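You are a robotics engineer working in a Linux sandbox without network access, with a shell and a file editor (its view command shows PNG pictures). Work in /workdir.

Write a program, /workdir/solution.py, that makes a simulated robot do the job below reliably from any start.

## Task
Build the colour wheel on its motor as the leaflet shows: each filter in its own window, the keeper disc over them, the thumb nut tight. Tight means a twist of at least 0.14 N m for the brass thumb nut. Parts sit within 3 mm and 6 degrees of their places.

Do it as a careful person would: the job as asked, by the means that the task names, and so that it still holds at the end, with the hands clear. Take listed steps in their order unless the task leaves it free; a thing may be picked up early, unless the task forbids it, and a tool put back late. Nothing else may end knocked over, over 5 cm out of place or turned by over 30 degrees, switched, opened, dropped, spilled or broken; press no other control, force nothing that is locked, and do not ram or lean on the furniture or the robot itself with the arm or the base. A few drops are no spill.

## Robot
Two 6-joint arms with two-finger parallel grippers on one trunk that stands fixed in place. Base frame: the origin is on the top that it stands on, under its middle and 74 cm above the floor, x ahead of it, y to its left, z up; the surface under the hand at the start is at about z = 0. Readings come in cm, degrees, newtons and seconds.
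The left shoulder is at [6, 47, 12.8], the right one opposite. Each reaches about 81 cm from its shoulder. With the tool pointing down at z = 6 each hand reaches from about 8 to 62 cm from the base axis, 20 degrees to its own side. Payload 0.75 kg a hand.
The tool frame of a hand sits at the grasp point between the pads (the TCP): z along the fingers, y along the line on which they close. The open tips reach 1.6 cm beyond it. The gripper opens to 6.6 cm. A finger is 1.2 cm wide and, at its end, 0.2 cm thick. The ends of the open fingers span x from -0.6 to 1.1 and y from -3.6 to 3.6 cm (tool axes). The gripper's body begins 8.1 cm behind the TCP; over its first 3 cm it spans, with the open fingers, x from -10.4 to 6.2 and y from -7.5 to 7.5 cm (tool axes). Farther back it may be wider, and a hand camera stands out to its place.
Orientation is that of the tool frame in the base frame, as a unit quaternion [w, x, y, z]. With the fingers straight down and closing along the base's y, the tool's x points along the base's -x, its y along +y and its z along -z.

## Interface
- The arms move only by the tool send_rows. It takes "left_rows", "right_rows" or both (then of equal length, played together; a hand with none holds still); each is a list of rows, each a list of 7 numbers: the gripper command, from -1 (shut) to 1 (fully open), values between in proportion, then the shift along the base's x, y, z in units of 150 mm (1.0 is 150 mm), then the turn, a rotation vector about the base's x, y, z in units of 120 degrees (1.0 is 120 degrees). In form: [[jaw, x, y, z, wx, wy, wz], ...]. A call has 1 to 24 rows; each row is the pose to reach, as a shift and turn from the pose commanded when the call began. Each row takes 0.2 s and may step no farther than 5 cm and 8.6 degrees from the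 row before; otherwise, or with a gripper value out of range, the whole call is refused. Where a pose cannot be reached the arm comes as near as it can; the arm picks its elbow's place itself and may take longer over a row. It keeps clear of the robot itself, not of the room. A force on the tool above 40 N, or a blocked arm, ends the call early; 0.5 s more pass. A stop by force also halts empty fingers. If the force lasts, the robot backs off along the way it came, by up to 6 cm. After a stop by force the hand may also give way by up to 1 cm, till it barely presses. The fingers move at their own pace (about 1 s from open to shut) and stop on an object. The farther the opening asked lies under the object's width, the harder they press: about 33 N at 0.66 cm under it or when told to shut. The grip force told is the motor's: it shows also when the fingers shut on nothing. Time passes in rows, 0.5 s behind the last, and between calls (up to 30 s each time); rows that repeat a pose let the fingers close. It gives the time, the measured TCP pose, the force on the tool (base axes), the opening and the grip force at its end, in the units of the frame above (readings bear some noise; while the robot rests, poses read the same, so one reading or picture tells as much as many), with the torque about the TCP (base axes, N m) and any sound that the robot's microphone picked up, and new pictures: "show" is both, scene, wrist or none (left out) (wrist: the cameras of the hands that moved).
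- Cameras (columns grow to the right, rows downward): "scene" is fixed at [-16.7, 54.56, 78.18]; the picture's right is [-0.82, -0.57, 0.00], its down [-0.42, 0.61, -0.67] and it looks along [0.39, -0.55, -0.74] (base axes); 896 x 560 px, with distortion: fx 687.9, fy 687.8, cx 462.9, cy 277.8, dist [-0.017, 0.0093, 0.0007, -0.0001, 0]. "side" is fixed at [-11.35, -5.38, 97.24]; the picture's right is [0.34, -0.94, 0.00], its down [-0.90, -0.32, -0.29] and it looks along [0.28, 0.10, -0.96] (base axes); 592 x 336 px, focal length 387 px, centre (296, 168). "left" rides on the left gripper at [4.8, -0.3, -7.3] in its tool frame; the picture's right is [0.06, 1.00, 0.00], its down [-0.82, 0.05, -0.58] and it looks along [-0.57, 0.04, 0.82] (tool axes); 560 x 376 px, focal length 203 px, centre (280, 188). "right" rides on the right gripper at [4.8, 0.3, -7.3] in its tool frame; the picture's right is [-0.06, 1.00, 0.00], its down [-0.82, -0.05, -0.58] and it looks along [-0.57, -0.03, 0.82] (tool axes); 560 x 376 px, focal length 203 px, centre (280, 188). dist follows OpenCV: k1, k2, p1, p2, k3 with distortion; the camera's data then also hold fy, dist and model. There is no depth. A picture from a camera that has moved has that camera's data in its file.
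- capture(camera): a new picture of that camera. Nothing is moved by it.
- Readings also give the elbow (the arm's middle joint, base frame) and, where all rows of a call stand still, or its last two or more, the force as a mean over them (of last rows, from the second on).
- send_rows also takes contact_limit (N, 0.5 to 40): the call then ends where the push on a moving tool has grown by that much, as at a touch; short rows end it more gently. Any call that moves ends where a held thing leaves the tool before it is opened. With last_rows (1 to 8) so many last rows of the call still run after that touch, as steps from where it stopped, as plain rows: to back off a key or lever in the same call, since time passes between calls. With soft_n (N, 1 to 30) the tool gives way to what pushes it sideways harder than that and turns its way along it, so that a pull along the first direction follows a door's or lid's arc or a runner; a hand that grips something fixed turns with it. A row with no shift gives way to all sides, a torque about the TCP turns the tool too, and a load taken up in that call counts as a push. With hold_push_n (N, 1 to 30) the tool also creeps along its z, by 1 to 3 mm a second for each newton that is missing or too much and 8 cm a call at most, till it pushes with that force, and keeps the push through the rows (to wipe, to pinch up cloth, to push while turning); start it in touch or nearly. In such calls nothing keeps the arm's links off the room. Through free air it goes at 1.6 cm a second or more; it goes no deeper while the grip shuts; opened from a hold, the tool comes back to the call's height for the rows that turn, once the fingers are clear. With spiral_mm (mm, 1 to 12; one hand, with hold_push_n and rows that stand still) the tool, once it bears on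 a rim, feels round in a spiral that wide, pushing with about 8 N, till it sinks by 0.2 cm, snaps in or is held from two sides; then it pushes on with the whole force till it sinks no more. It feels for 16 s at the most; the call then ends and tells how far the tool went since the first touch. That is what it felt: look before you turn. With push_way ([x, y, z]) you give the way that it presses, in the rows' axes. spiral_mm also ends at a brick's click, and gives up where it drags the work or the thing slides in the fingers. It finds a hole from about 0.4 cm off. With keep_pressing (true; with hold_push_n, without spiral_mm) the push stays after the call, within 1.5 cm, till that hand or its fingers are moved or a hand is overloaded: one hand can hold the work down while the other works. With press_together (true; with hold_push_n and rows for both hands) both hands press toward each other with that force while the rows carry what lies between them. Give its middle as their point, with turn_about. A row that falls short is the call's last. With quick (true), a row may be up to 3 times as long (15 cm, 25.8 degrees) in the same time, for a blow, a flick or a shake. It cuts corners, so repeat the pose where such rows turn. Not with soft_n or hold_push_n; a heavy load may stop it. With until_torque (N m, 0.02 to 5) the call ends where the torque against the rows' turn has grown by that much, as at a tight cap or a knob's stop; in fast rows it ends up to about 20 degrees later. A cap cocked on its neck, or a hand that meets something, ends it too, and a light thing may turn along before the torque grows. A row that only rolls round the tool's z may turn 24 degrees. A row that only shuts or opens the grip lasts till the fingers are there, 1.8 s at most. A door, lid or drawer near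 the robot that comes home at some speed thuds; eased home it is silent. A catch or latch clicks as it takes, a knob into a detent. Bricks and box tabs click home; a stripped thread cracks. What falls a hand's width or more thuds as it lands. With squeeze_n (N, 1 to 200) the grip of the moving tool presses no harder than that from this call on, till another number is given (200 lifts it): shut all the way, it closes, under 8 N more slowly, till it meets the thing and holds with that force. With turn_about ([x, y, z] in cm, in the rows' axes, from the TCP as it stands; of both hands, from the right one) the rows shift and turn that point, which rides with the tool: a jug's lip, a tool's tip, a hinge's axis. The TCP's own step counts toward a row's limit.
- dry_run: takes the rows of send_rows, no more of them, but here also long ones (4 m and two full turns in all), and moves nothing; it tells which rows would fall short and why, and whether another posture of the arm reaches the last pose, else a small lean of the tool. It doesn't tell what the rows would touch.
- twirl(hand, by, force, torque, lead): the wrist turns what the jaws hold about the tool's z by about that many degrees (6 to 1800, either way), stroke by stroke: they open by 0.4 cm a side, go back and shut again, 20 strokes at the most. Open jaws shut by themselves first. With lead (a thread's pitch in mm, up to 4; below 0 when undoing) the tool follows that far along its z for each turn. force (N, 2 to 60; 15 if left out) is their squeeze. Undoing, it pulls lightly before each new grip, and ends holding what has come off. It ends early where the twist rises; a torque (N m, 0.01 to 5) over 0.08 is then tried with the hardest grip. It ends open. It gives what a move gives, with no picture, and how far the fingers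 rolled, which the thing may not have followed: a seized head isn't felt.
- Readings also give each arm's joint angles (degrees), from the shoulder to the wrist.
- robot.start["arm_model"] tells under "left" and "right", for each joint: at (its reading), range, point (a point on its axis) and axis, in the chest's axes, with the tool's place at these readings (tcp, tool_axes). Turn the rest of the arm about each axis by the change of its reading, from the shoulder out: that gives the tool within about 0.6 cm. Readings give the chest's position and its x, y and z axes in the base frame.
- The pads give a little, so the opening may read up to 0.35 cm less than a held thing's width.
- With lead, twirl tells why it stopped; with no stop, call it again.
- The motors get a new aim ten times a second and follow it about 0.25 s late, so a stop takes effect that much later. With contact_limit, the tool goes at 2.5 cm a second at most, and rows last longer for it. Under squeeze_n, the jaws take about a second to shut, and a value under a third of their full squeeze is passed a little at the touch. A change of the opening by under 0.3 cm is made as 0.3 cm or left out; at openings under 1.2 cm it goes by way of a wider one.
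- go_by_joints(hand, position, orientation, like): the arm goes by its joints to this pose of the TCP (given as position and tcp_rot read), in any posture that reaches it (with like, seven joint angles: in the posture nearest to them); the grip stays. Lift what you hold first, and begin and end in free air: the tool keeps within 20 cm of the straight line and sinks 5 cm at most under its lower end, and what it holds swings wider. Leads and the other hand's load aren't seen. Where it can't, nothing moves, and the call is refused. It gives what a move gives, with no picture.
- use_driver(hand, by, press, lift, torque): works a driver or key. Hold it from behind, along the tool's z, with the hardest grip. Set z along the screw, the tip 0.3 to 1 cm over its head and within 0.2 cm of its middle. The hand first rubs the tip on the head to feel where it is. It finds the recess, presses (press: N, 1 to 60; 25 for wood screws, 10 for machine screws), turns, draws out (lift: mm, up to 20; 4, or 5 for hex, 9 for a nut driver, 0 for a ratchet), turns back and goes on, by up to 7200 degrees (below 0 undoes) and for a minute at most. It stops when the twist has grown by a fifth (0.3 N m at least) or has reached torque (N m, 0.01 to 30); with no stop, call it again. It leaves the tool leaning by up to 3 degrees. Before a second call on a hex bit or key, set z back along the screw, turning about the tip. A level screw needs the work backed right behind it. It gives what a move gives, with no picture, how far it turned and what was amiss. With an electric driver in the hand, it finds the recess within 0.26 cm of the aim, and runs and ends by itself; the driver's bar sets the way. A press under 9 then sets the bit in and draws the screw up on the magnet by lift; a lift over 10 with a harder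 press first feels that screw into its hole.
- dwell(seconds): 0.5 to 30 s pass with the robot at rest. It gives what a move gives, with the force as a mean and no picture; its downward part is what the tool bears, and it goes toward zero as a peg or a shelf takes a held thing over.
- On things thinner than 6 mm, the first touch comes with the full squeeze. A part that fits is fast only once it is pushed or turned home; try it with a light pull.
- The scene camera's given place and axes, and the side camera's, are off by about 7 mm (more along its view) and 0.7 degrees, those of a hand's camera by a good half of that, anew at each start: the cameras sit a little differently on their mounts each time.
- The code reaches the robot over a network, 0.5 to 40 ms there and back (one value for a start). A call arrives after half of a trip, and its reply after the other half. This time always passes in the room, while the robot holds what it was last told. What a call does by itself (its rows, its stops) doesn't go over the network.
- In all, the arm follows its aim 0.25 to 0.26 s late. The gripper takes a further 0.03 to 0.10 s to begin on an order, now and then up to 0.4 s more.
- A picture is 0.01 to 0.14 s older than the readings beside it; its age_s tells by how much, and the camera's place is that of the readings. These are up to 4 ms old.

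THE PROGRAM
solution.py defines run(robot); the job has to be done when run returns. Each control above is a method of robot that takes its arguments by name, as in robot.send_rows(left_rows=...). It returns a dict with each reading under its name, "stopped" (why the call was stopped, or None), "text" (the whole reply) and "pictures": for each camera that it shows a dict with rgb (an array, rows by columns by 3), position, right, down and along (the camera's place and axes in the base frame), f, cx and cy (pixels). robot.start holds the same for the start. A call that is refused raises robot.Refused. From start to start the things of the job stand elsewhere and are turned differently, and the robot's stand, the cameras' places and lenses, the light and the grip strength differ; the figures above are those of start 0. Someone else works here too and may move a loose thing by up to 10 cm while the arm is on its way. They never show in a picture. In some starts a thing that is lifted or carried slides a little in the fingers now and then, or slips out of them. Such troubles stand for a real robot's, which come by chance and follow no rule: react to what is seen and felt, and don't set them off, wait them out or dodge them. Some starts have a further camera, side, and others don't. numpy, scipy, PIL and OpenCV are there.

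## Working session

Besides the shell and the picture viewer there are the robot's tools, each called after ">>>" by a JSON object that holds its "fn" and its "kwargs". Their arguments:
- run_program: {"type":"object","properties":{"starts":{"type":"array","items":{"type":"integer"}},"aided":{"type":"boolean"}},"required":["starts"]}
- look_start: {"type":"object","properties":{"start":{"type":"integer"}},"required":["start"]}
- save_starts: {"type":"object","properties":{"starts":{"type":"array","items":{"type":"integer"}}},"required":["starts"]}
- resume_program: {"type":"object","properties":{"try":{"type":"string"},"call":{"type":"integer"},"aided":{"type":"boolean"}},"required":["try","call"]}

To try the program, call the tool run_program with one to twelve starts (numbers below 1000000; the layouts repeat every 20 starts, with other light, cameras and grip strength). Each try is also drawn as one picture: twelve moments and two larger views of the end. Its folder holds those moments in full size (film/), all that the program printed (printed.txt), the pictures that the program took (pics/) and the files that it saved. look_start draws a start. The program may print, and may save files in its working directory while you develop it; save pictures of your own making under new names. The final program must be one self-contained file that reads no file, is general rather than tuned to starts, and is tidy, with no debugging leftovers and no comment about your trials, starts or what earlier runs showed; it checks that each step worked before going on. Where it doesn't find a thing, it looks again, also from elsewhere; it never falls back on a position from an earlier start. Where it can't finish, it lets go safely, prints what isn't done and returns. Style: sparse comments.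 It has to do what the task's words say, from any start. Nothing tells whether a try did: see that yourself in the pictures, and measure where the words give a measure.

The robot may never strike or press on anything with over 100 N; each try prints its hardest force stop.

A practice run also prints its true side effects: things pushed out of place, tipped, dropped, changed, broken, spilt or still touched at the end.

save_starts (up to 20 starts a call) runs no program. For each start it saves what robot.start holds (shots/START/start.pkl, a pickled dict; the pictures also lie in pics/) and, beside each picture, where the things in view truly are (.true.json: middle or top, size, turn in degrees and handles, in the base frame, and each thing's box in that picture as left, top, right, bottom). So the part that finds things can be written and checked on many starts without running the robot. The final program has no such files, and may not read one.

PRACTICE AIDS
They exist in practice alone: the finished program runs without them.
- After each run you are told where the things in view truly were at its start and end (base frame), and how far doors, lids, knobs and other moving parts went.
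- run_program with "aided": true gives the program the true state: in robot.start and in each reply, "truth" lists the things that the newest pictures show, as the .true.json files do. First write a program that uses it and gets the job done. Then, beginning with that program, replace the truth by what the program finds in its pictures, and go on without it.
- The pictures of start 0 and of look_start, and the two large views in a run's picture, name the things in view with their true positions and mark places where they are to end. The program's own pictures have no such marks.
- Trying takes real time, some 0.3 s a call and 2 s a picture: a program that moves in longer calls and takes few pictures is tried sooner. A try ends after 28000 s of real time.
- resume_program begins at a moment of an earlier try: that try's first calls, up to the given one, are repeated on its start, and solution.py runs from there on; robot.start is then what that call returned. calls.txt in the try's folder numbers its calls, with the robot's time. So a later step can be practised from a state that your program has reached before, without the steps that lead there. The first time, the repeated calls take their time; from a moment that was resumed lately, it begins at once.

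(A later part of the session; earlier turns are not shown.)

View /workdir/dev/a.png

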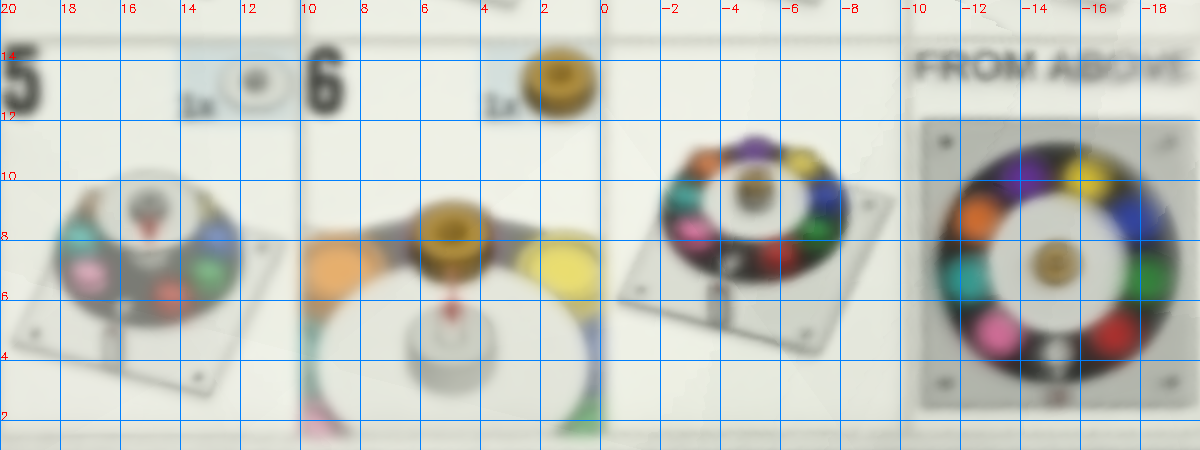

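```bash
cd /workdir; ls; ls dev dev/src runs; wc -l dev/src/*; cat dev/src/a_geo.py dev/src/b_view.py
```

```text
dev
pics
runs
shots
solution.py
start0
dev:
Ts.pkl
__pycache__
a.png
b.png
ba.py
build.py
c.png
core.py
dbg.py
geo.py
kin.py
leaf.py
lib0.py
mont.py
ov.py
ov0.png
ov1.png
ov2.png
ov3.png
ov4.png
path.py
plot.py
replay.py
src
t1.py
t10.py
t11.py
t12.py
t13.py
t14.py
t15.py
t2.py
t3.py
t4.py
t5.py
t6.py
t7.py
t8.py
t9.py
zoom.py

dev/src:
a_geo.py
b_view.py
c_arm.py
d_room.py
e_job.py

runs:
002_start1
003_start0
004_start0
004_start7
005_start0
006_start27
007_start0
008_start0
009_start0
010_start0
010_start33
010_start7
011_start0
012_start2
012_start7
013_start20
013_start21
013_start22
013_start23
013_start24
013_start25
013_start26
013_start28
013_start29
013_start30
  152 dev/src/a_geo.py
  206 dev/src/b_view.py
  193 dev/src/c_arm.py
  119 dev/src/d_room.py
  218 dev/src/e_job.py
  888 total
"""Builds the colour wheel: wheel on the motor, eight filters, keeper disc, thumb nut.

Lengths are in cm. Each arm is first calibrated against the motor plate with its hand
camera. Every part is then measured before the grasp, in the hand, and in its place.
"""
from collections import namedtuple
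from functools import cached_property

import cv2
import numpy as np
from scipy.optimize import least_squares, linear_sum_assignment
from scipy.spatial.transform import Rotation

inv, norm = np.linalg.inv, np.linalg.norm
DOWN = np.diag([-1., 1., -1.])


class Trouble(Exception):
    """A step did not work."""


# ---------------------------------------------------------------- geometry

def turn(vector):
    return cv2.Rodrigues(np.asarray(vector, float))[0]


def yawed(degrees):
    return turn([0, 0, np.radians(degrees)])


def frame(position=(0, 0, 0), rotation=np.eye(3)):
    pose = np.eye(4)
    pose[:3, :3], pose[:3, 3] = rotation, position
    return pose


def flat(x, y, yaw=0., z=0.):
    return frame((x, y, z), yawed(yaw))


def nudge(x):
    return frame(x[:3], turn(x[3:]))


def raised(pose, height):
    return frame((0, 0, height)) @ pose


def apply(pose, points):
    return np.asarray(points, float) @ pose[:3, :3].T + pose[:3, 3]


def gap(a, b):
    """Shift and rotation vector that lead from pose b to pose a."""
    return np.r_[a[:3, 3] - b[:3, 3], Rotation.from_matrix(a[:3, :3] @ b[:3, :3].T).as_rotvec()]


def wrap(degrees):
    return (degrees + 180) % 360 - 180


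def heading(pose):
    return np.degrees(np.arctan2(-pose[..., 0, 1], pose[..., 1, 1]))


def tilt(pose):
    return np.degrees(np.arccos(np.clip(pose[2, 2], -1, 1)))


def upright(pose, z=0.):
    return flat(pose[0, 3], pose[1, 3], heading(pose), z)


def tool_axes(yaw, lean):
    """Fingers down; a positive lean swings them away from the camera's side."""
    return yawed(yaw) @ DOWN @ turn([0, -np.radians(lean), 0])


def ring(radius, z, count, centre=(0, 0), span=180):
    """Edge samples are rows of a point and its tangent."""
    a = np.radians(span * ((2 * np.arange(count) + 1) / count - 1))
    c, s = np.cos(a), np.sin(a)
    return np.c_[centre[0] + radius * c, centre[1] + radius * s, z + 0 * a, -s, c, 0 * a]


def line(a, b, count):
    a, b = np.asarray(a, float), np.asarray(b, float)
    t = (np.arange(count)[:, None] + .5) / count
    return np.c_[a + (b - a) * t, np.tile((b - a) / norm(b - a), (count, 1))]


def outline(corners, count):
    return np.vstack([line(a, b, count) for a, b in zip(corners, np.roll(corners, -1, 0))])


# ---------------------------------------------------------------- the things

# solids: coaxial cylinders (radius, bottom, top); grip: radius and top of what the pads take
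Shape = namedtuple('Shape', 'edges solids grip')

# Counter-clockwise from the wheel's mark, and in the order of the leaflet's steps.
WINDOWS = ('red', 'green', 'blue', 'yellow', 'purple', 'orange', 'teal', 'pink')
FILTER_STEPS = ('yellow', 'blue', 'green', 'red', 'pink', 'teal', 'orange', 'purple')
HUES = dict(red=1, orange=25, nut=42, yellow=52, green=130, teal=179, blue=228, purple=272, pink=330)

COLLAR_TOP, FLAT_TOP, SHAFT_TOP, THREAD_LEAD_MM = 4.6, 5.8, 9.4, 1.25
DISC_TOP, HUB_TOP, PLUG, KEEPER_TOP, NUT_TOP = .78, 2.0, .6, 1.4, 1.5
POST_MARK = (-8.35, 0, 4.91)


def window_centre(colour):
    return yawed(40 * (WINDOWS.index(colour) + 1))[:2, :2] @ (-5.6, 0)


PLATE = Shape(
    np.vstack([outline([(-9, -8.5, .8), (9, -8.5, .8), (9, 8.5, .8), (-9, 8.5, .8)], 28)]
              + [ring(.365, .97, 10, (x, y)) for x in (-7.5, 7.5) for y in (-7, 7)]),
    [(3., .9, COLLAR_TOP), (.7, COLLAR_TOP, SHAFT_TOP)], None)
WHEEL = Shape(
    np.vstack([ring(7.55, DISC_TOP, 72), ring(.9, DISC_TOP, 14, (-5.6, 0)), ring(1.67, HUB_TOP, 28),
               ring(.67, HUB_TOP, 12, span=125), line((-.44, -.4, HUB_TOP), (-.44, .4, HUB_TOP), 4)]
              + [ring(1.33, DISC_TOP, 16, window_centre(c)) for c in WINDOWS]),
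    [(7.55, 0, DISC_TOP), (1.67, DISC_TOP, HUB_TOP)], (1.67, HUB_TOP))
FILTER = Shape(
    np.vstack([ring(1.6, 1.8, 56), ring(1.6, PLUG, 56)]),
    [(1.6, PLUG, 1.8), (1.2, 0, PLUG)], (1.6, 1.8))
KEEPER = Shape(
    np.vstack([ring(4.45, .16, 60), ring(1.39, KEEPER_TOP, 32), ring(.41, KEEPER_TOP, 16)]),
    [(4.45, 0, .16), (1.39, .16, KEEPER_TOP)], (1.39, KEEPER_TOP))
NUT = Shape(
    np.vstack([ring(1.27, NUT_TOP, 40), ring(.39, NUT_TOP, 24)]),
    [(1.3, 0, NUT_TOP)], (1.28, NUT_TOP))
SHAPES = dict(wheel=WHEEL, keeper=KEEPER, nut=NUT, **{c: FILTER for c in WINDOWS})


def solids_of(shape, pose, margin=0.):
    return [(pose, r + margin, low - margin, top + margin) for r, low, top in shape.solids]


def finger_corners(width, heights):
    """Camera-side outer and far-side inner edge of the +y finger at heights over its tip."""
    h = np.asarray(heights, float)[:, None]
    return ((.83, width / 2 + .184, 1.6) + h * (.201, .437, -1),
            (-.126, width / 2, 1.6) + h * (-.365, .101, -1))


def finger_edges(width):
    outer, inner = finger_corners(width, (.15, 3, 5))
    edges = np.vstack([line(outer[0], outer[1], 14), line(inner[0], inner[2], 16),
                       line((.69, width / 2, 1.6), (.02, width / 2, 1.6), 5)])
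    return np.vstack([edges, edges * (1, -1, 1, 1, -1, 1)])


# ---------------------------------------------------------------- pictures

Fit = namedtuple('Fit', 'pose share count hits')


def camera_pose(picture):
    axes = np.array([picture['right'], picture['down'], picture['along']]).T
    return frame(picture['position'], Rotation.from_matrix(axes).as_matrix())


class View:
    """A picture together with the pose of its camera."""

    def __init__(self, picture, pose):
        self.rgb, self.pose = picture['rgb'], pose
        self.focal = np.array([picture['f'], picture.get('fy', picture['f'])])
        self.centre = np.array([picture['cx'], picture['cy']]) - .5
        self.dist = picture.get('dist')
        self.soft = cv2.GaussianBlur(16 * np.sqrt(self.rgb.astype(np.float32) + 4), (0, 0), .7)
        self.free = np.zeros(self.rgb.shape[:2], np.uint8)
        self.free[3:-3, 3:-3] = 1
        self.whole, self.jaws = self.free.copy(), None

    def project(self, points):
        local = (points - self.pose[:3, 3]) @ self.pose[:3, :3]
        u = np.clip(local[..., :2] / np.maximum(local[..., 2:], 1e-3), -8, 8)
        if self.dist is not None:
            k1, k2, p1, p2, k3 = self.dist[:5]
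            x, y = u[..., :1], u[..., 1:]
            r2 = np.minimum(x * x + y * y, 1.)
            u = u * (1 + r2 * (k1 + r2 * (k2 + r2 * k3)) + 2 * (p1 * y + p2 * x)) + r2 * (p2, p1)
        return u * self.focal + self.centre

    def cover(self, pixels, grow=0):
        hull = cv2.convexHull(np.round(pixels).astype(np.int32))
        cv2.fillConvexPoly(self.free, hull, 0)
        if grow:
            cv2.polylines(self.free, [hull], True, 0, 2 * grow)

    def cover_fingers(self, tool, width):
        self.jaws = inv(tool), width / 2 + .1
        rows, columns = self.free.shape
        outer, inner = finger_corners(width, (0, 3.8, 7))
        for side in (1, -1):
            corners = np.vstack([outer[:2], inner, (.83, width / 2, 1.6)]) * (1, side, 1)
            pixels = self.project(apply(tool, corners))
            border = columns * (side + 1) / 2
            self.cover(pixels, 3)
            self.cover(np.vstack([pixels[1:5], (border, pixels[1, 1] - 8), (border, rows)]), 3)

    @cached_property
    def hsv(self):
        """Hue, saturation and value, with the grey of the scene taken as neutral."""
        rgb = cv2.GaussianBlur(self.rgb.astype(np.float32), (0, 0), .7)
        top, low = rgb.max(2), rgb.min(2)
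        grey = (self.free > 0) & (low > .7 * top) & (low > 35) & (top < 245)
        white = np.median(rgb[grey] / top[grey, None], 0) if grey.sum() > 500 else 1
        return cv2.cvtColor(np.float32(rgb / white), cv2.COLOR_RGB2HSV)

    def tint(self, name):
        """How much each pixel has the colour of that part."""
        hue, saturation, value = np.moveaxis(self.hsv, 2, 0)
        others = np.min([np.abs(wrap(hue - h)) for other, h in HUES.items()
                         if other != name and {other, name} != {'nut', 'yellow'}], 0)
        off = np.abs(wrap(hue - HUES[name]))
        return np.float32(np.clip((others - off) / 8 + .5, 0, 1) * np.clip((26 - off) / 10, 0, 1)
                          * np.clip((saturation - .2) / .15, 0, 1) * np.clip((value - 25) / 20, 0, 1))

    def sample(self, image, pixels):
        pixels = pixels.astype(np.float32)
        return cv2.remap(image, pixels[..., 0], pixels[..., 1], cv2.INTER_LINEAR)

    def sees(self, points, solids=()):
        pixels = self.project(points)[None]
        clear = self.sample(self.free, pixels)[0] > 0
        if self.jaws:
            clear |= (np.abs(apply(self.jaws[0], points)[:, 1]) < self.jaws[1]) & (self.sample(self.whole, pixels)[0] > 0)
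        for pose, radius, low, top in solids:
            start = apply(inv(pose), points)
            ray = apply(inv(pose), self.pose[:3, 3]) - start
            ends = np.sort((np.array([low + .02, top - .02]) - start[:, 2:]) / (ray[:, 2:] + 1e-9))
            first, last = np.clip(ends, 0, 1).T
            nearest = -(start[:, :2] * ray[:, :2]).sum(1) / ((ray[:, :2] ** 2).sum(1) + 1e-9)
            miss = norm(start[:, :2] + np.clip(nearest, first, last)[:, None] * ray[:, :2], axis=1)
            clear &= (last <= first) | (miss > radius - .01)
        return clear

    def seek(self, pixels, normals, reach):
        """Offset and strength of the best edge along each normal."""
        steps = np.arange(-reach - 1, reach + 1.01, .5)
        spots = pixels[:, None] + normals[:, None] * steps[:, None]
        along = normals[:, None, ::-1] * (1, -1)
        profile = sum(self.sample(self.soft, spots + k * along) for k in (-1, 0, 1)) / 3
        slope = np.sqrt(((profile[:, 2:] - profile[:, :-2]) ** 2).mean(2))
        before, at, after, steps = slope[:, :-2], slope[:, 1:-1], slope[:, 2:], steps[2:-2]
        peaks = at * ((at >= before) & (at >= after))
        best = np.arange(len(at)), np.argmax(peaks * np.exp(-.5 * (steps / reach) ** 2), 1)
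        bend = np.minimum(before[best] - 2 * at[best] + after[best], -1e-6)
        return steps[best[1]] + .25 * np.clip((before[best] - after[best]) / bend, -2, 2), peaks[best]

    def measure(self, shape, pose, reach, blockers):
        """Visible samples of a shape, their offsets in pixels, and how these follow the pose."""
        seen = np.flatnonzero(self.sees(apply(pose, shape.edges[:, :3]),
                                        solids_of(shape, pose) + list(blockers)))
        if not len(seen):
            return seen, np.zeros(0), np.zeros(0), np.zeros((0, 6))
        points, tangents = shape.edges[seen, :3], shape.edges[seen, 3:]
        pixels = self.project(apply(pose, points))
        along = self.project(apply(pose, points + .01 * tangents)) - pixels
        normals = along[:, ::-1] * (1, -1) / (norm(along, axis=1)[:, None] + 1e-12)
        moved = [self.project(apply(pose @ nudge(1e-4 * e), points)) - pixels for e in np.eye(6)]
        return (seen, *self.seek(pixels, normals, reach), (np.array(moved) * normals).sum(2).T / 1e-4)


def fit(sightings, pose, spread, reaches, blockers=()):
    """Refines a pose on the edges in (view, shape) pairs; spread is its prior in cm and degrees."""
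    start = pose
    prior = np.r_[spread[:3], np.radians(spread[3:])] ** -2.
    for reach in reaches:
        parts = [view.measure(shape, pose, reach, blockers) for view, shape in sightings]
        seen, offsets, strength, slopes = (np.concatenate(p) for p in zip(*parts))
        drift = gap(inv(start) @ pose, np.eye(4))
        scale = max(.4, reach / 4)
        trust = np.clip((strength - 1.5) / 6, 0, 1) / (1.5 * scale) ** 2
        x = np.zeros(6)
        for widen in (4, 2, 1, 1, 1):
            weighted = slopes.T * trust / (1 + ((offsets - slopes @ x) / (scale * widen)) ** 2)
            x = np.linalg.solve(weighted @ slopes + np.diag(prior), weighted @ offsets - prior * drift)
        pose = pose @ nudge(x)
    hits = (np.abs(offsets - slopes @ x) < .7) & (strength > 2.5)
    return Fit(pose, hits.sum() / max(len(seen), 1), hits.sum(), seen[hits])


def best_fit(sightings, pose, spread, shift, blockers=()):
    """Rings within rings mislead a fit, so it is also begun from places around the pose."""
    starts = [pose] + [frame(yawed(a) @ (shift, 0, 0)) @ pose for a in range(0, 360, 60)]
    best = max((fit(sightings, start, spread, (4, 3, 2), blockers) for start in starts), key=lambda f: f.count)
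    return fit(sightings, best.pose, spread, (2, 2), blockers)


class Chart:
    """A level grid of places, on which shapes are matched against a view's edges."""

    def __init__(self, centre, half, cell):
        self.centre, self.cell = np.array(centre[:2], float), cell
        self.counts = np.ceil(np.broadcast_to(half, 2) / cell).astype(int)

    def places(self, z, border=0):
        x, y = (np.arange(-n - border, n + border + 1) * self.cell for n in self.counts)
        x, y = np.meshgrid(x + self.centre[0], y + self.centre[1])
        return np.dstack([x, y, z + 0 * x])

    def field(self, view, z, border, blur):
        """Edge directions (angle doubled) and visibility on the plane at height z."""
        places = self.places(z, border)
        pixels = view.project(places)
        size = self.cell * view.focal[0] / norm(view.pose[:3, 3] - (*self.centre, z))
        image = view.sample(cv2.GaussianBlur(view.soft, (0, 0), max(.4 * size, .3)), pixels)
        free = cv2.erode(view.sample(view.free, pixels), np.ones((3, 3)))
        slope = cv2.Sobel(image, -1, 1, 0) + 1j * cv2.Sobel(image, -1, 0, 1)
        doubled = (slope ** 2).mean(2) / 64
        doubled *= free / (np.abs(doubled) + 3.)
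        layers = np.dstack([doubled.real, doubled.imag, free]).astype(np.float32)
        return cv2.GaussianBlur(layers, (0, 0), blur)

    def match(self, view, shape, yaws=(0,), z=0., blur=.8):
        """Sum of the edges' agreement, and the number of edges in sight, by yaw and place."""
        border = int(norm(shape.edges[:, :2], axis=1).max() / self.cell) + 2
        columns, rows = 2 * self.counts + 1
        fields = {h: self.field(view, z + h, border, blur) for h in np.unique(shape.edges[:, 2])}
        agree, seen = np.zeros((2, len(yaws), rows, columns), np.float32)
        for k, yaw in enumerate(yaws):
            spots = np.round(shape.edges[:, :3] @ yawed(yaw).T / self.cell).astype(int) + border
            angles = 2 * (np.arctan2(shape.edges[:, 4], shape.edges[:, 3]) + np.radians(yaw))
            for (i, j, _), angle, h in zip(spots, angles, shape.edges[:, 2]):
                patch = fields[h][j:j + rows, i:i + columns]
                agree[k] -= patch[..., 0] * float(np.cos(angle)) + patch[..., 1] * float(np.sin(angle))
                seen[k] += patch[..., 2]
        return agree, seen

    def stain(self, view, name, z=0.):
        """How well a blob of that part's colour and size fits each place, and how well it is seen."""
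        size, bare = (1.1, 1.75) if name == 'nut' else (1.5, 2.3)
        border = int((bare + .6) / self.cell) + 1
        pixels = view.project(self.places(z + 1.15, border))
        free = np.float32(view.sample(view.free, pixels))
        layers = np.dstack([view.sample(view.tint(name), pixels) * free, free])
        radius = np.hypot(*np.mgrid[-border:border + 1, -border:border + 1]) * self.cell
        inner, outer = (cv2.filter2D(layers, -1, zone / zone.sum())[border:-border, border:-border]
                        for zone in (radius <= size, (radius >= bare) & (radius <= bare + .6)))
        return inner[None, ..., 0] - outer[..., 0] * inner[..., 1], inner[None, ..., 1]

    def peaks(self, score, yaws=(0,), count=1, apart=2., z=0.):
        """The best (score, pose) pairs that lie apart."""
        best, places, found = score.max(0), self.places(z), []
        for _ in range(count):
            j, i = np.unravel_index(best.argmax(), best.shape)
            found.append((best[j, i], frame(places[j, i], yawed(yaws[score[:, j, i].argmax()]))))
            best = np.where(norm(places - places[j, i], axis=2) < apart, -1, best)
        return found

    def search(self, views, shape, yaws=(0,), count=1, z=0., blur=.8):
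        agree, seen = sum(np.array(self.match(view, shape, yaws, z, blur)) for view in views)
        return self.peaks(agree / (seen + .3 * len(shape.edges)), yaws, count, z=z)
```

```bash
cd /workdir; cat dev/src/c_arm.py dev/src/d_room.py
```

```text
# ---------------------------------------------------------------- arms

class Arm:
    """One arm, with a model that turns its readings into true poses."""

    JOINTS = [0, 1, 3, 4, 5, 6]
    # how far the joints trail their aims: by friction, and per N m of load by friction and sag
    FRICTION = np.radians([.15, .15, .44, .23, .22, .17])
    LOAD_FRICTION = np.radians([0, .095, 0, 0, 0, 0])
    SAG = np.radians([0, -.16, -.13, 0, 0, 0])
    # joint offsets, sag per N m, base pose, camera pose
    SPREAD = np.r_[[.04] * 6, [.008] * 6, 1., 1., .3, [.008] * 3, [.08] * 3, [.005] * 3]
    REACH = 58.6

    def __init__(self, robot, name):
        self.robot, self.name = robot, name
        start, model = robot.start, robot.start['arm_model'][name]
        chest = frame(start['chest position'], np.array(start['chest axes']).T)
        self.zero = np.radians(model['at'])[self.JOINTS]
        self.points = apply(chest, np.array(model['point'])[self.JOINTS])
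        axes = np.array(model['axis'])[self.JOINTS] @ chest[:3, :3].T
        self.axes = axes / norm(axes, axis=1)[:, None]
        self.twists = np.zeros((6, 4, 4))
        for twist, axis, point in zip(self.twists, self.axes, self.points):
            twist[:3, :3], twist[:3, 3] = np.cross(np.eye(3), axis), np.cross(point, axis)
        self.home = chest @ frame(model['tcp'], Rotation.from_matrix(np.array(model['tool_axes']).T).as_matrix())
        self.shoulder = self.points[1]
        self.wrist_length = norm(self.points[4] - self.home[:3, 3])
        self.roll_sense = -np.sign(self.axes[5] @ self.home[:3, 2])
        self.errors, self.sightings, self.mount = np.zeros(24), [], np.eye(4)
        self.slack, self.droop, self.jaw = np.zeros(6), np.zeros(6), 1.
        self.read(start)
        upright_hand = frame(rotation=tool_axes(heading(self.reading), 0))
        self.add_droop(gap(upright_hand, self.command(self.q))[3:].clip(-.03, .03))

    def chain(self, q):
        """Nominal tool pose, Jacobian and joint points."""
        d = (q - self.zero)[:, None, None]
        links = np.eye(4) + np.sin(d) * self.twists + (1 - np.cos(d)) * self.twists @ self.twists
        for i in range(1, 6):
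            links[i] = links[i - 1] @ links[i]
        axes = np.einsum('ijk,ik->ij', links[:, :3, :3], self.axes)
        points = np.einsum('ijk,ik->ij', links[:, :3, :3], self.points) + links[:, :3, 3]
        tool = links[5] @ self.home
        return tool, np.vstack([np.cross(axes, tool[:3, 3] - points).T, axes.T]), points

    def weight(self, q):
        """Rough torque of the arm's own weight on each joint."""
        tool, jacobian, points = self.chain(q)
        masses = np.array([0, .8, .35, .4, .12, .6])
        centres = np.vstack([(points[:5] + points[1:]) / 2, apply(tool, (-1, 0, -9))])
        levers = np.triu(masses * np.ones((6, 1)))[..., None] * (centres - points[:, None])
        return (np.cross(levers.sum(1), (0, 0, -.098)) * jacobian[3:].T).sum(1)

    def true(self, q, errors=None, weight=None):
        errors = self.errors if errors is None else errors
        weight = self.weight(q) if weight is None else weight
        tool, jacobian, _ = self.chain(q + errors[:6] + errors[6:12] * weight)
        return frame(self.shoulder) @ nudge(errors[12:18]) @ frame(-self.shoulder) @ tool, jacobian

    def solve(self, pose, q):
        for _ in range(12):
            tool, jacobian = self.true(q)
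            miss = gap(pose, tool)
            if norm(miss[:3]) + 20 * norm(miss[3:]) < .003:
                break
            change = np.linalg.solve(jacobian.T @ jacobian + 1e-5 * np.eye(6), jacobian.T @ miss)
            q = q + change / max(1, np.abs(change).max() / .3)
            q[2] = max(q[2], .12)
        return q

    def read(self, reply):
        w, x, y, z = reply[self.name + '_tcp_rot']
        self.reading = frame(reply[self.name + '_position'], Rotation.from_quat([x, y, z, w]).as_matrix())
        self.width = reply[self.name + '_width']
        self.torque = np.array(reply[self.name + '_ft_torque'])
        q = np.radians(reply[self.name + '_joint angles'])[self.JOINTS]
        tool, jacobian, _ = self.chain(q)
        trust = np.repeat([1 / .007, 1 / .0006], 3) ** 2
        self.q = q + np.linalg.solve(jacobian.T * trust @ jacobian + np.eye(6) / .0005 ** 2,
                                     jacobian.T * trust @ gap(self.reading, tool))
        self.pose = self.true(self.q)[0]

    def camera(self, seen_from, tool, errors):
        return tool @ seen_from @ self.mount @ nudge(errors[18:])

    def look(self, cover=True):
        picture = self.robot.capture(camera=self.name)['pictures'][self.name]
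        self.seen_from = inv(self.reading) @ camera_pose(picture)
        view = View(picture, self.camera(self.seen_from, self.pose, self.errors))
        if cover:
            view.cover_fingers(view.pose @ inv(self.seen_from @ self.mount), self.width)
        return view

    def learn(self, camera):
        """Fits the model to all true camera poses so far, of which this is the latest."""
        self.sightings.append((self.q, self.weight(self.q), self.seen_from, camera))
        noise = np.repeat([.04, .002], 3)

        def misses(x):
            errors = x * self.SPREAD
            terms = [x]
            for q, weight, seen_from, measured in self.sightings:
                expected = self.camera(seen_from, self.true(q, errors, weight)[0], errors)
                miss = gap(expected @ inv(seen_from), measured @ inv(seen_from)) / noise
                terms.append(miss / (1 + miss @ miss / 25) ** .25)
            return np.concatenate(terms)

        self.errors = least_squares(misses, self.errors / self.SPREAD, method='lm', xtol=1e-3).x * self.SPREAD
        self.pose = self.true(self.q)[0]

    def twist(self, poses):
        """Roll of the hand from the arm's plane, in degrees."""
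        wrist = poses[..., :3, 3] - self.wrist_length * poses[..., :3, 2] - self.shoulder
        return wrap(heading(poses) - np.degrees(np.arctan2(wrist[..., 1], wrist[..., 0])))

    def stretch(self, poses):
        return norm(poses[..., :3, 3] - self.wrist_length * poses[..., :3, 2] - self.shoulder, axis=-1)

    def add_droop(self, rotation):
        """The hand hangs a little askew of its command; the wrist's aims allow for that."""
        self.droop[3:] += np.linalg.solve(self.chain(self.q)[1][3:, 3:], rotation)

    def friction(self, q):
        return self.FRICTION + self.LOAD_FRICTION * np.abs(self.weight(q))

    def command(self, aim):
        return self.chain(aim + self.SAG * self.weight(aim) + self.droop)[0]

    def send(self, aims, free=True, **options):
        """Commands the joint aims in turn; returns why the arm was stopped, if it was."""
        aims = list(aims)
        while aims:
            aim, rows = self.q + self.slack, []
            origin = pose = self.command(aim)
            while aims and len(rows) < 20:
                step = gap(self.command(aims[0]), pose)
                parts = np.ceil(max(norm(step[:3]) / 4.2, np.degrees(norm(step[3:])) / 7.6))
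                aim = aim + (aims[0] - aim) / parts if parts > 1 else aims.pop(0)
                pose = self.command(aim)
                step = gap(pose, origin)
                rows.append([self.jaw, *map(float, step[:3] / 15), *map(float, np.degrees(step[3:]) / 120)])
            reply = self.robot.send_rows(**{self.name + '_rows': rows}, **options)
            self.read(reply)
            if reply['stopped']:
                self.resume()
                return reply['stopped']
            self.slack = aim - self.q
            if free:
                limit = 1.2 * self.friction(self.q)
                excess = self.slack - np.clip(self.slack, -limit, limit)
                self.slack -= excess
                self.add_droop(self.chain(self.q)[1][3:] @ excess)

    def resume(self):
        """After a stop the commanded pose is the measured one."""
        self.slack = -self.SAG * self.weight(self.q) - self.droop

    def drive(self, joints, free=True, rest=1, **options):
        """Runs through joint angles, each joint led by as much as its friction holds it back."""
        aims, q, lead = [], self.q, self.slack
        for goal in joints:
            full = np.sign(goal - q) * self.friction(goal)
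            lead = lead + (full - lead) * np.minimum(np.abs(goal - q) / .002, 1)
            aims.append(goal + lead)
            q = goal
        return self.send(aims + aims[-1:] * rest, free, **options)

    def follow(self, poses, **options):
        joints = [self.q]
        for pose in poses:
            joints.append(self.solve(pose, joints[-1]))
        return self.drive(joints[1:], **options)

    def straight(self, goal, pace=1.5, **options):
        step = gap(goal, self.pose)
        count = int(max(norm(step[:3]) / pace, np.degrees(norm(step[3:])) / 6)) + 1
        return self.follow([frame(self.pose[:3, 3] + t * step[:3], turn(t * step[3:]) @ self.pose[:3, :3])
                            for t in np.arange(1, count + 1) / count], **options)

    def settle(self, goal, within=.1, height=.15, tries=7):
        for _ in range(tries):
            miss = gap(goal, self.pose)
            level = abs(miss[2]) < height
            if norm(miss[:2]) < within and level and norm(miss[3:]) < .015:
                break
            self.drive([self.solve(raised(goal, -miss[2] * level), self.q)], rest=0)

    def grip(self, width, **options):
        self.jaw = float(np.clip(width / 3.3 - 1, -1, 1))
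        return self.send([self.q + self.slack] * 2, free=False, **options)


# ---------------------------------------------------------------- room and routes

def hand_points(width):
    """Points on the fingers, the camera and the gripper's body, in the tool frame."""
    outer, inner = finger_corners(width, (0, .4, .8, 1.4, 2.2, 3.2, 4.4, 5.6, 7, 8.4))
    back = np.c_[inner[:, 0], outer[:, 1:]]
    finger = np.vstack([outer, inner, back, (outer + back) / 2, (3 * back + outer) / 4])
    rim = outline([(-10.4, -7.5, 0), (6.2, -7.5, 0), (6.2, 7.5, 0), (-10.4, 7.5, 0)], 9)[:, :3]
    return np.vstack([finger, finger * (1, -1, 1), rim - (0, 0, 8.1), rim - (0, 0, 14),
                      [(x, y, -6) for x in (3, 6.5) for y in (-2.2, 0, 2.2)]])


def load_points(shape, held):
    return apply(held, np.vstack([ring(r, low, 8 + int(3 * r))[:, :3] for r, low, _ in shape.solids]))


class Room:
    """Where things are, and how far a hand keeps from them."""

    TRUNK = [(0, 0, 5.8, 5), (0, 0, 4.5, 12), (0, 0, 2.8, 200), (6, 47, 9, 16), (6, -47, 9, 16)]

    def __init__(self):
        self.plate, self.leaflet, self.parts = None, None, {}

    def pillars(self, skip=None):
        """The low things as upright cylinders: x, y, radius, top."""
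        found = [(*pose[:2, 3], r, pose[2, 3] + top)
                 for name, pose in self.parts.items() if name != skip for r, _, top in SHAPES[name].solids]
        if self.plate is not None:
            found += [(*self.plate[:2, 3], r, top) for r, _, top in PLATE.solids]
            found.append((*apply(self.plate, POST_MARK)[:2], 1., 5.))
        return np.reshape(found, (-1, 4))

    @staticmethod
    def distances(points, pillars):
        """Sideways and upward distance of each point from each pillar."""
        x, y, radius, top = np.transpose(pillars)
        return np.hypot(points[..., :1] - x, points[..., 1:2] - y) - radius, points[..., 2:] - top

    def low_clearance(self, points, skip=None):
        clear = np.maximum(*self.distances(points, self.pillars(skip))).min(-1, initial=9)
        slab = (np.abs(apply(inv(self.plate), points)) - (9, 8.5, .8)).max(-1)
        return np.minimum(clear, slab).min(-1)

    def tall_clearance(self, points):
        clear = np.maximum(*self.distances(points, self.TRUNK)).min(-1)
        if self.leaflet is not None:
            x, y, z = np.moveaxis(apply(inv(self.leaflet), points), -1, 0)
            board = np.max([.89 * (.51 * z - x), np.abs(y) - 21, z - 26.5, x - 20], 0)
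            clear = np.minimum(clear, board)
        return clear.min(-1)

    def strain(self, arm, poses, width, skip=None):
        """How awkward each tool pose is; infinite if it is out of reach or hits something."""
        points = carry(poses, hand_points(width))
        low, tall = self.low_clearance(points, skip), self.tall_clearance(points)
        stretch, twist = arm.stretch(poses), np.abs(arm.twist(poses))
        cost = (6 * np.maximum(.9 - low, 0) ** 2 + .3 * np.maximum(3.5 - tall, 0) ** 2
                + .3 * np.maximum(stretch - 56, 0) ** 2 + .5 * (twist / 130) ** 4)
        fine = (low > .05) & (tall > .5) & (stretch < arm.REACH) & (stretch > 20) & (twist < 158)
        return np.where(fine, cost, np.inf)

    def route(self, arm, goal, points, skip=None):
        """Tool poses to the goal: over the low things and around the tall ones."""
        start = arm.pose
        roll = arm.roll_sense * np.degrees(arm.q[5])
        twists = roll + wrap(arm.twist(start) - roll), arm.twist(goal)
        rests = [yawed(-heading(pose)) @ pose[:3, :3] for pose in (start, goal)]
        swing = Rotation.from_matrix(rests[1] @ rests[0].T).as_rotvec()
        detours = [(0, 0, 0)] + [yawed(a) @ (r, 0, 0) for r in (5, 10, 16) for a in range(0, 360, 45)]
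        best = None
        for detour in detours:
            for begin, end in ((0, 1), (0, .5), (.5, 1), (.3, .7)):
                turning = max(abs(twists[1] - twists[0]), np.degrees(norm(swing))) / (end - begin)
                count = int(max((norm(gap(goal, start)[:3]) + 2 * norm(detour)) / 3, turning / 7)) + 2
                poses = np.tile(np.eye(4), (count + 1, 1, 1))
                for pose, t in zip(poses, np.linspace(0, 1, count + 1)):
                    s = np.clip((t - begin) / (end - begin), 0, 1)
                    pose[:3, 3] = start[:3, 3] + t * (goal - start)[:3, 3] + np.sin(np.pi * t) * np.array(detour)
                    pose[:3, :3] = turn(s * swing) @ rests[0]
                    for _ in range(3):
                        more = wrap(twists[0] + s * (twists[1] - twists[0]) - arm.twist(pose))
                        pose[:3, :3] = yawed(more) @ pose[:3, :3]
                poses[:, 2, 3] += self.hurdles(poses, points, skip)
                tall = self.tall_clearance(carry(poses, points))
                flaw = (max(min(2.5, tall[0], tall[-1]) - tall.min(), 0)
                        + max(arm.stretch(poses).max() - max(arm.REACH + 1, arm.stretch(start)), 0))
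                if best is None or flaw < best[0] - .1:
                    best = flaw, poses
                if flaw < .2:
                    return [*best[1], goal]
        return [*best[1], goal]

    def hurdles(self, poses, points, skip):
        """How far each pose has to rise to pass over the low things."""
        beside, above = self.distances(carry(poses, points), self.pillars(skip))
        need = np.where(beside < 1.5, 1.5 - above, 0).max((1, 2), initial=0)
        apart = norm(poses[:, None, :2, 3] - poses[:, :2, 3], axis=2)
        return np.maximum(need - .7 * np.maximum(apart - 3, 0), 0).max(1)


def carry(poses, points):
    return np.einsum('nij,pj->npi', poses[:, :3, :3], points) + poses[:, None, :3, 3]


def grasp_pose(shape, place, yaw, lean):
    """Tool pose with the pads' ends on the upper part of the thing's grip."""
    axes = tool_axes(yaw, lean)
    pad = (0 if shape is NUT else .3, 0, 1.15)
    height = shape.grip[1] - .45 + .5 * abs(np.sin(np.radians(lean)))
    return frame(apply(place, (0, 0, height)) - axes @ pad, axes)


def viewpoint(target, distance, yaw, lean):
    """Tool pose whose camera has the target in the clear upper half of its picture."""
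    axes = tool_axes(yaw, lean)
    return frame(np.asarray(target) - axes @ (4.8 - .21 * distance, 0, distance - 7.3), axes)
```

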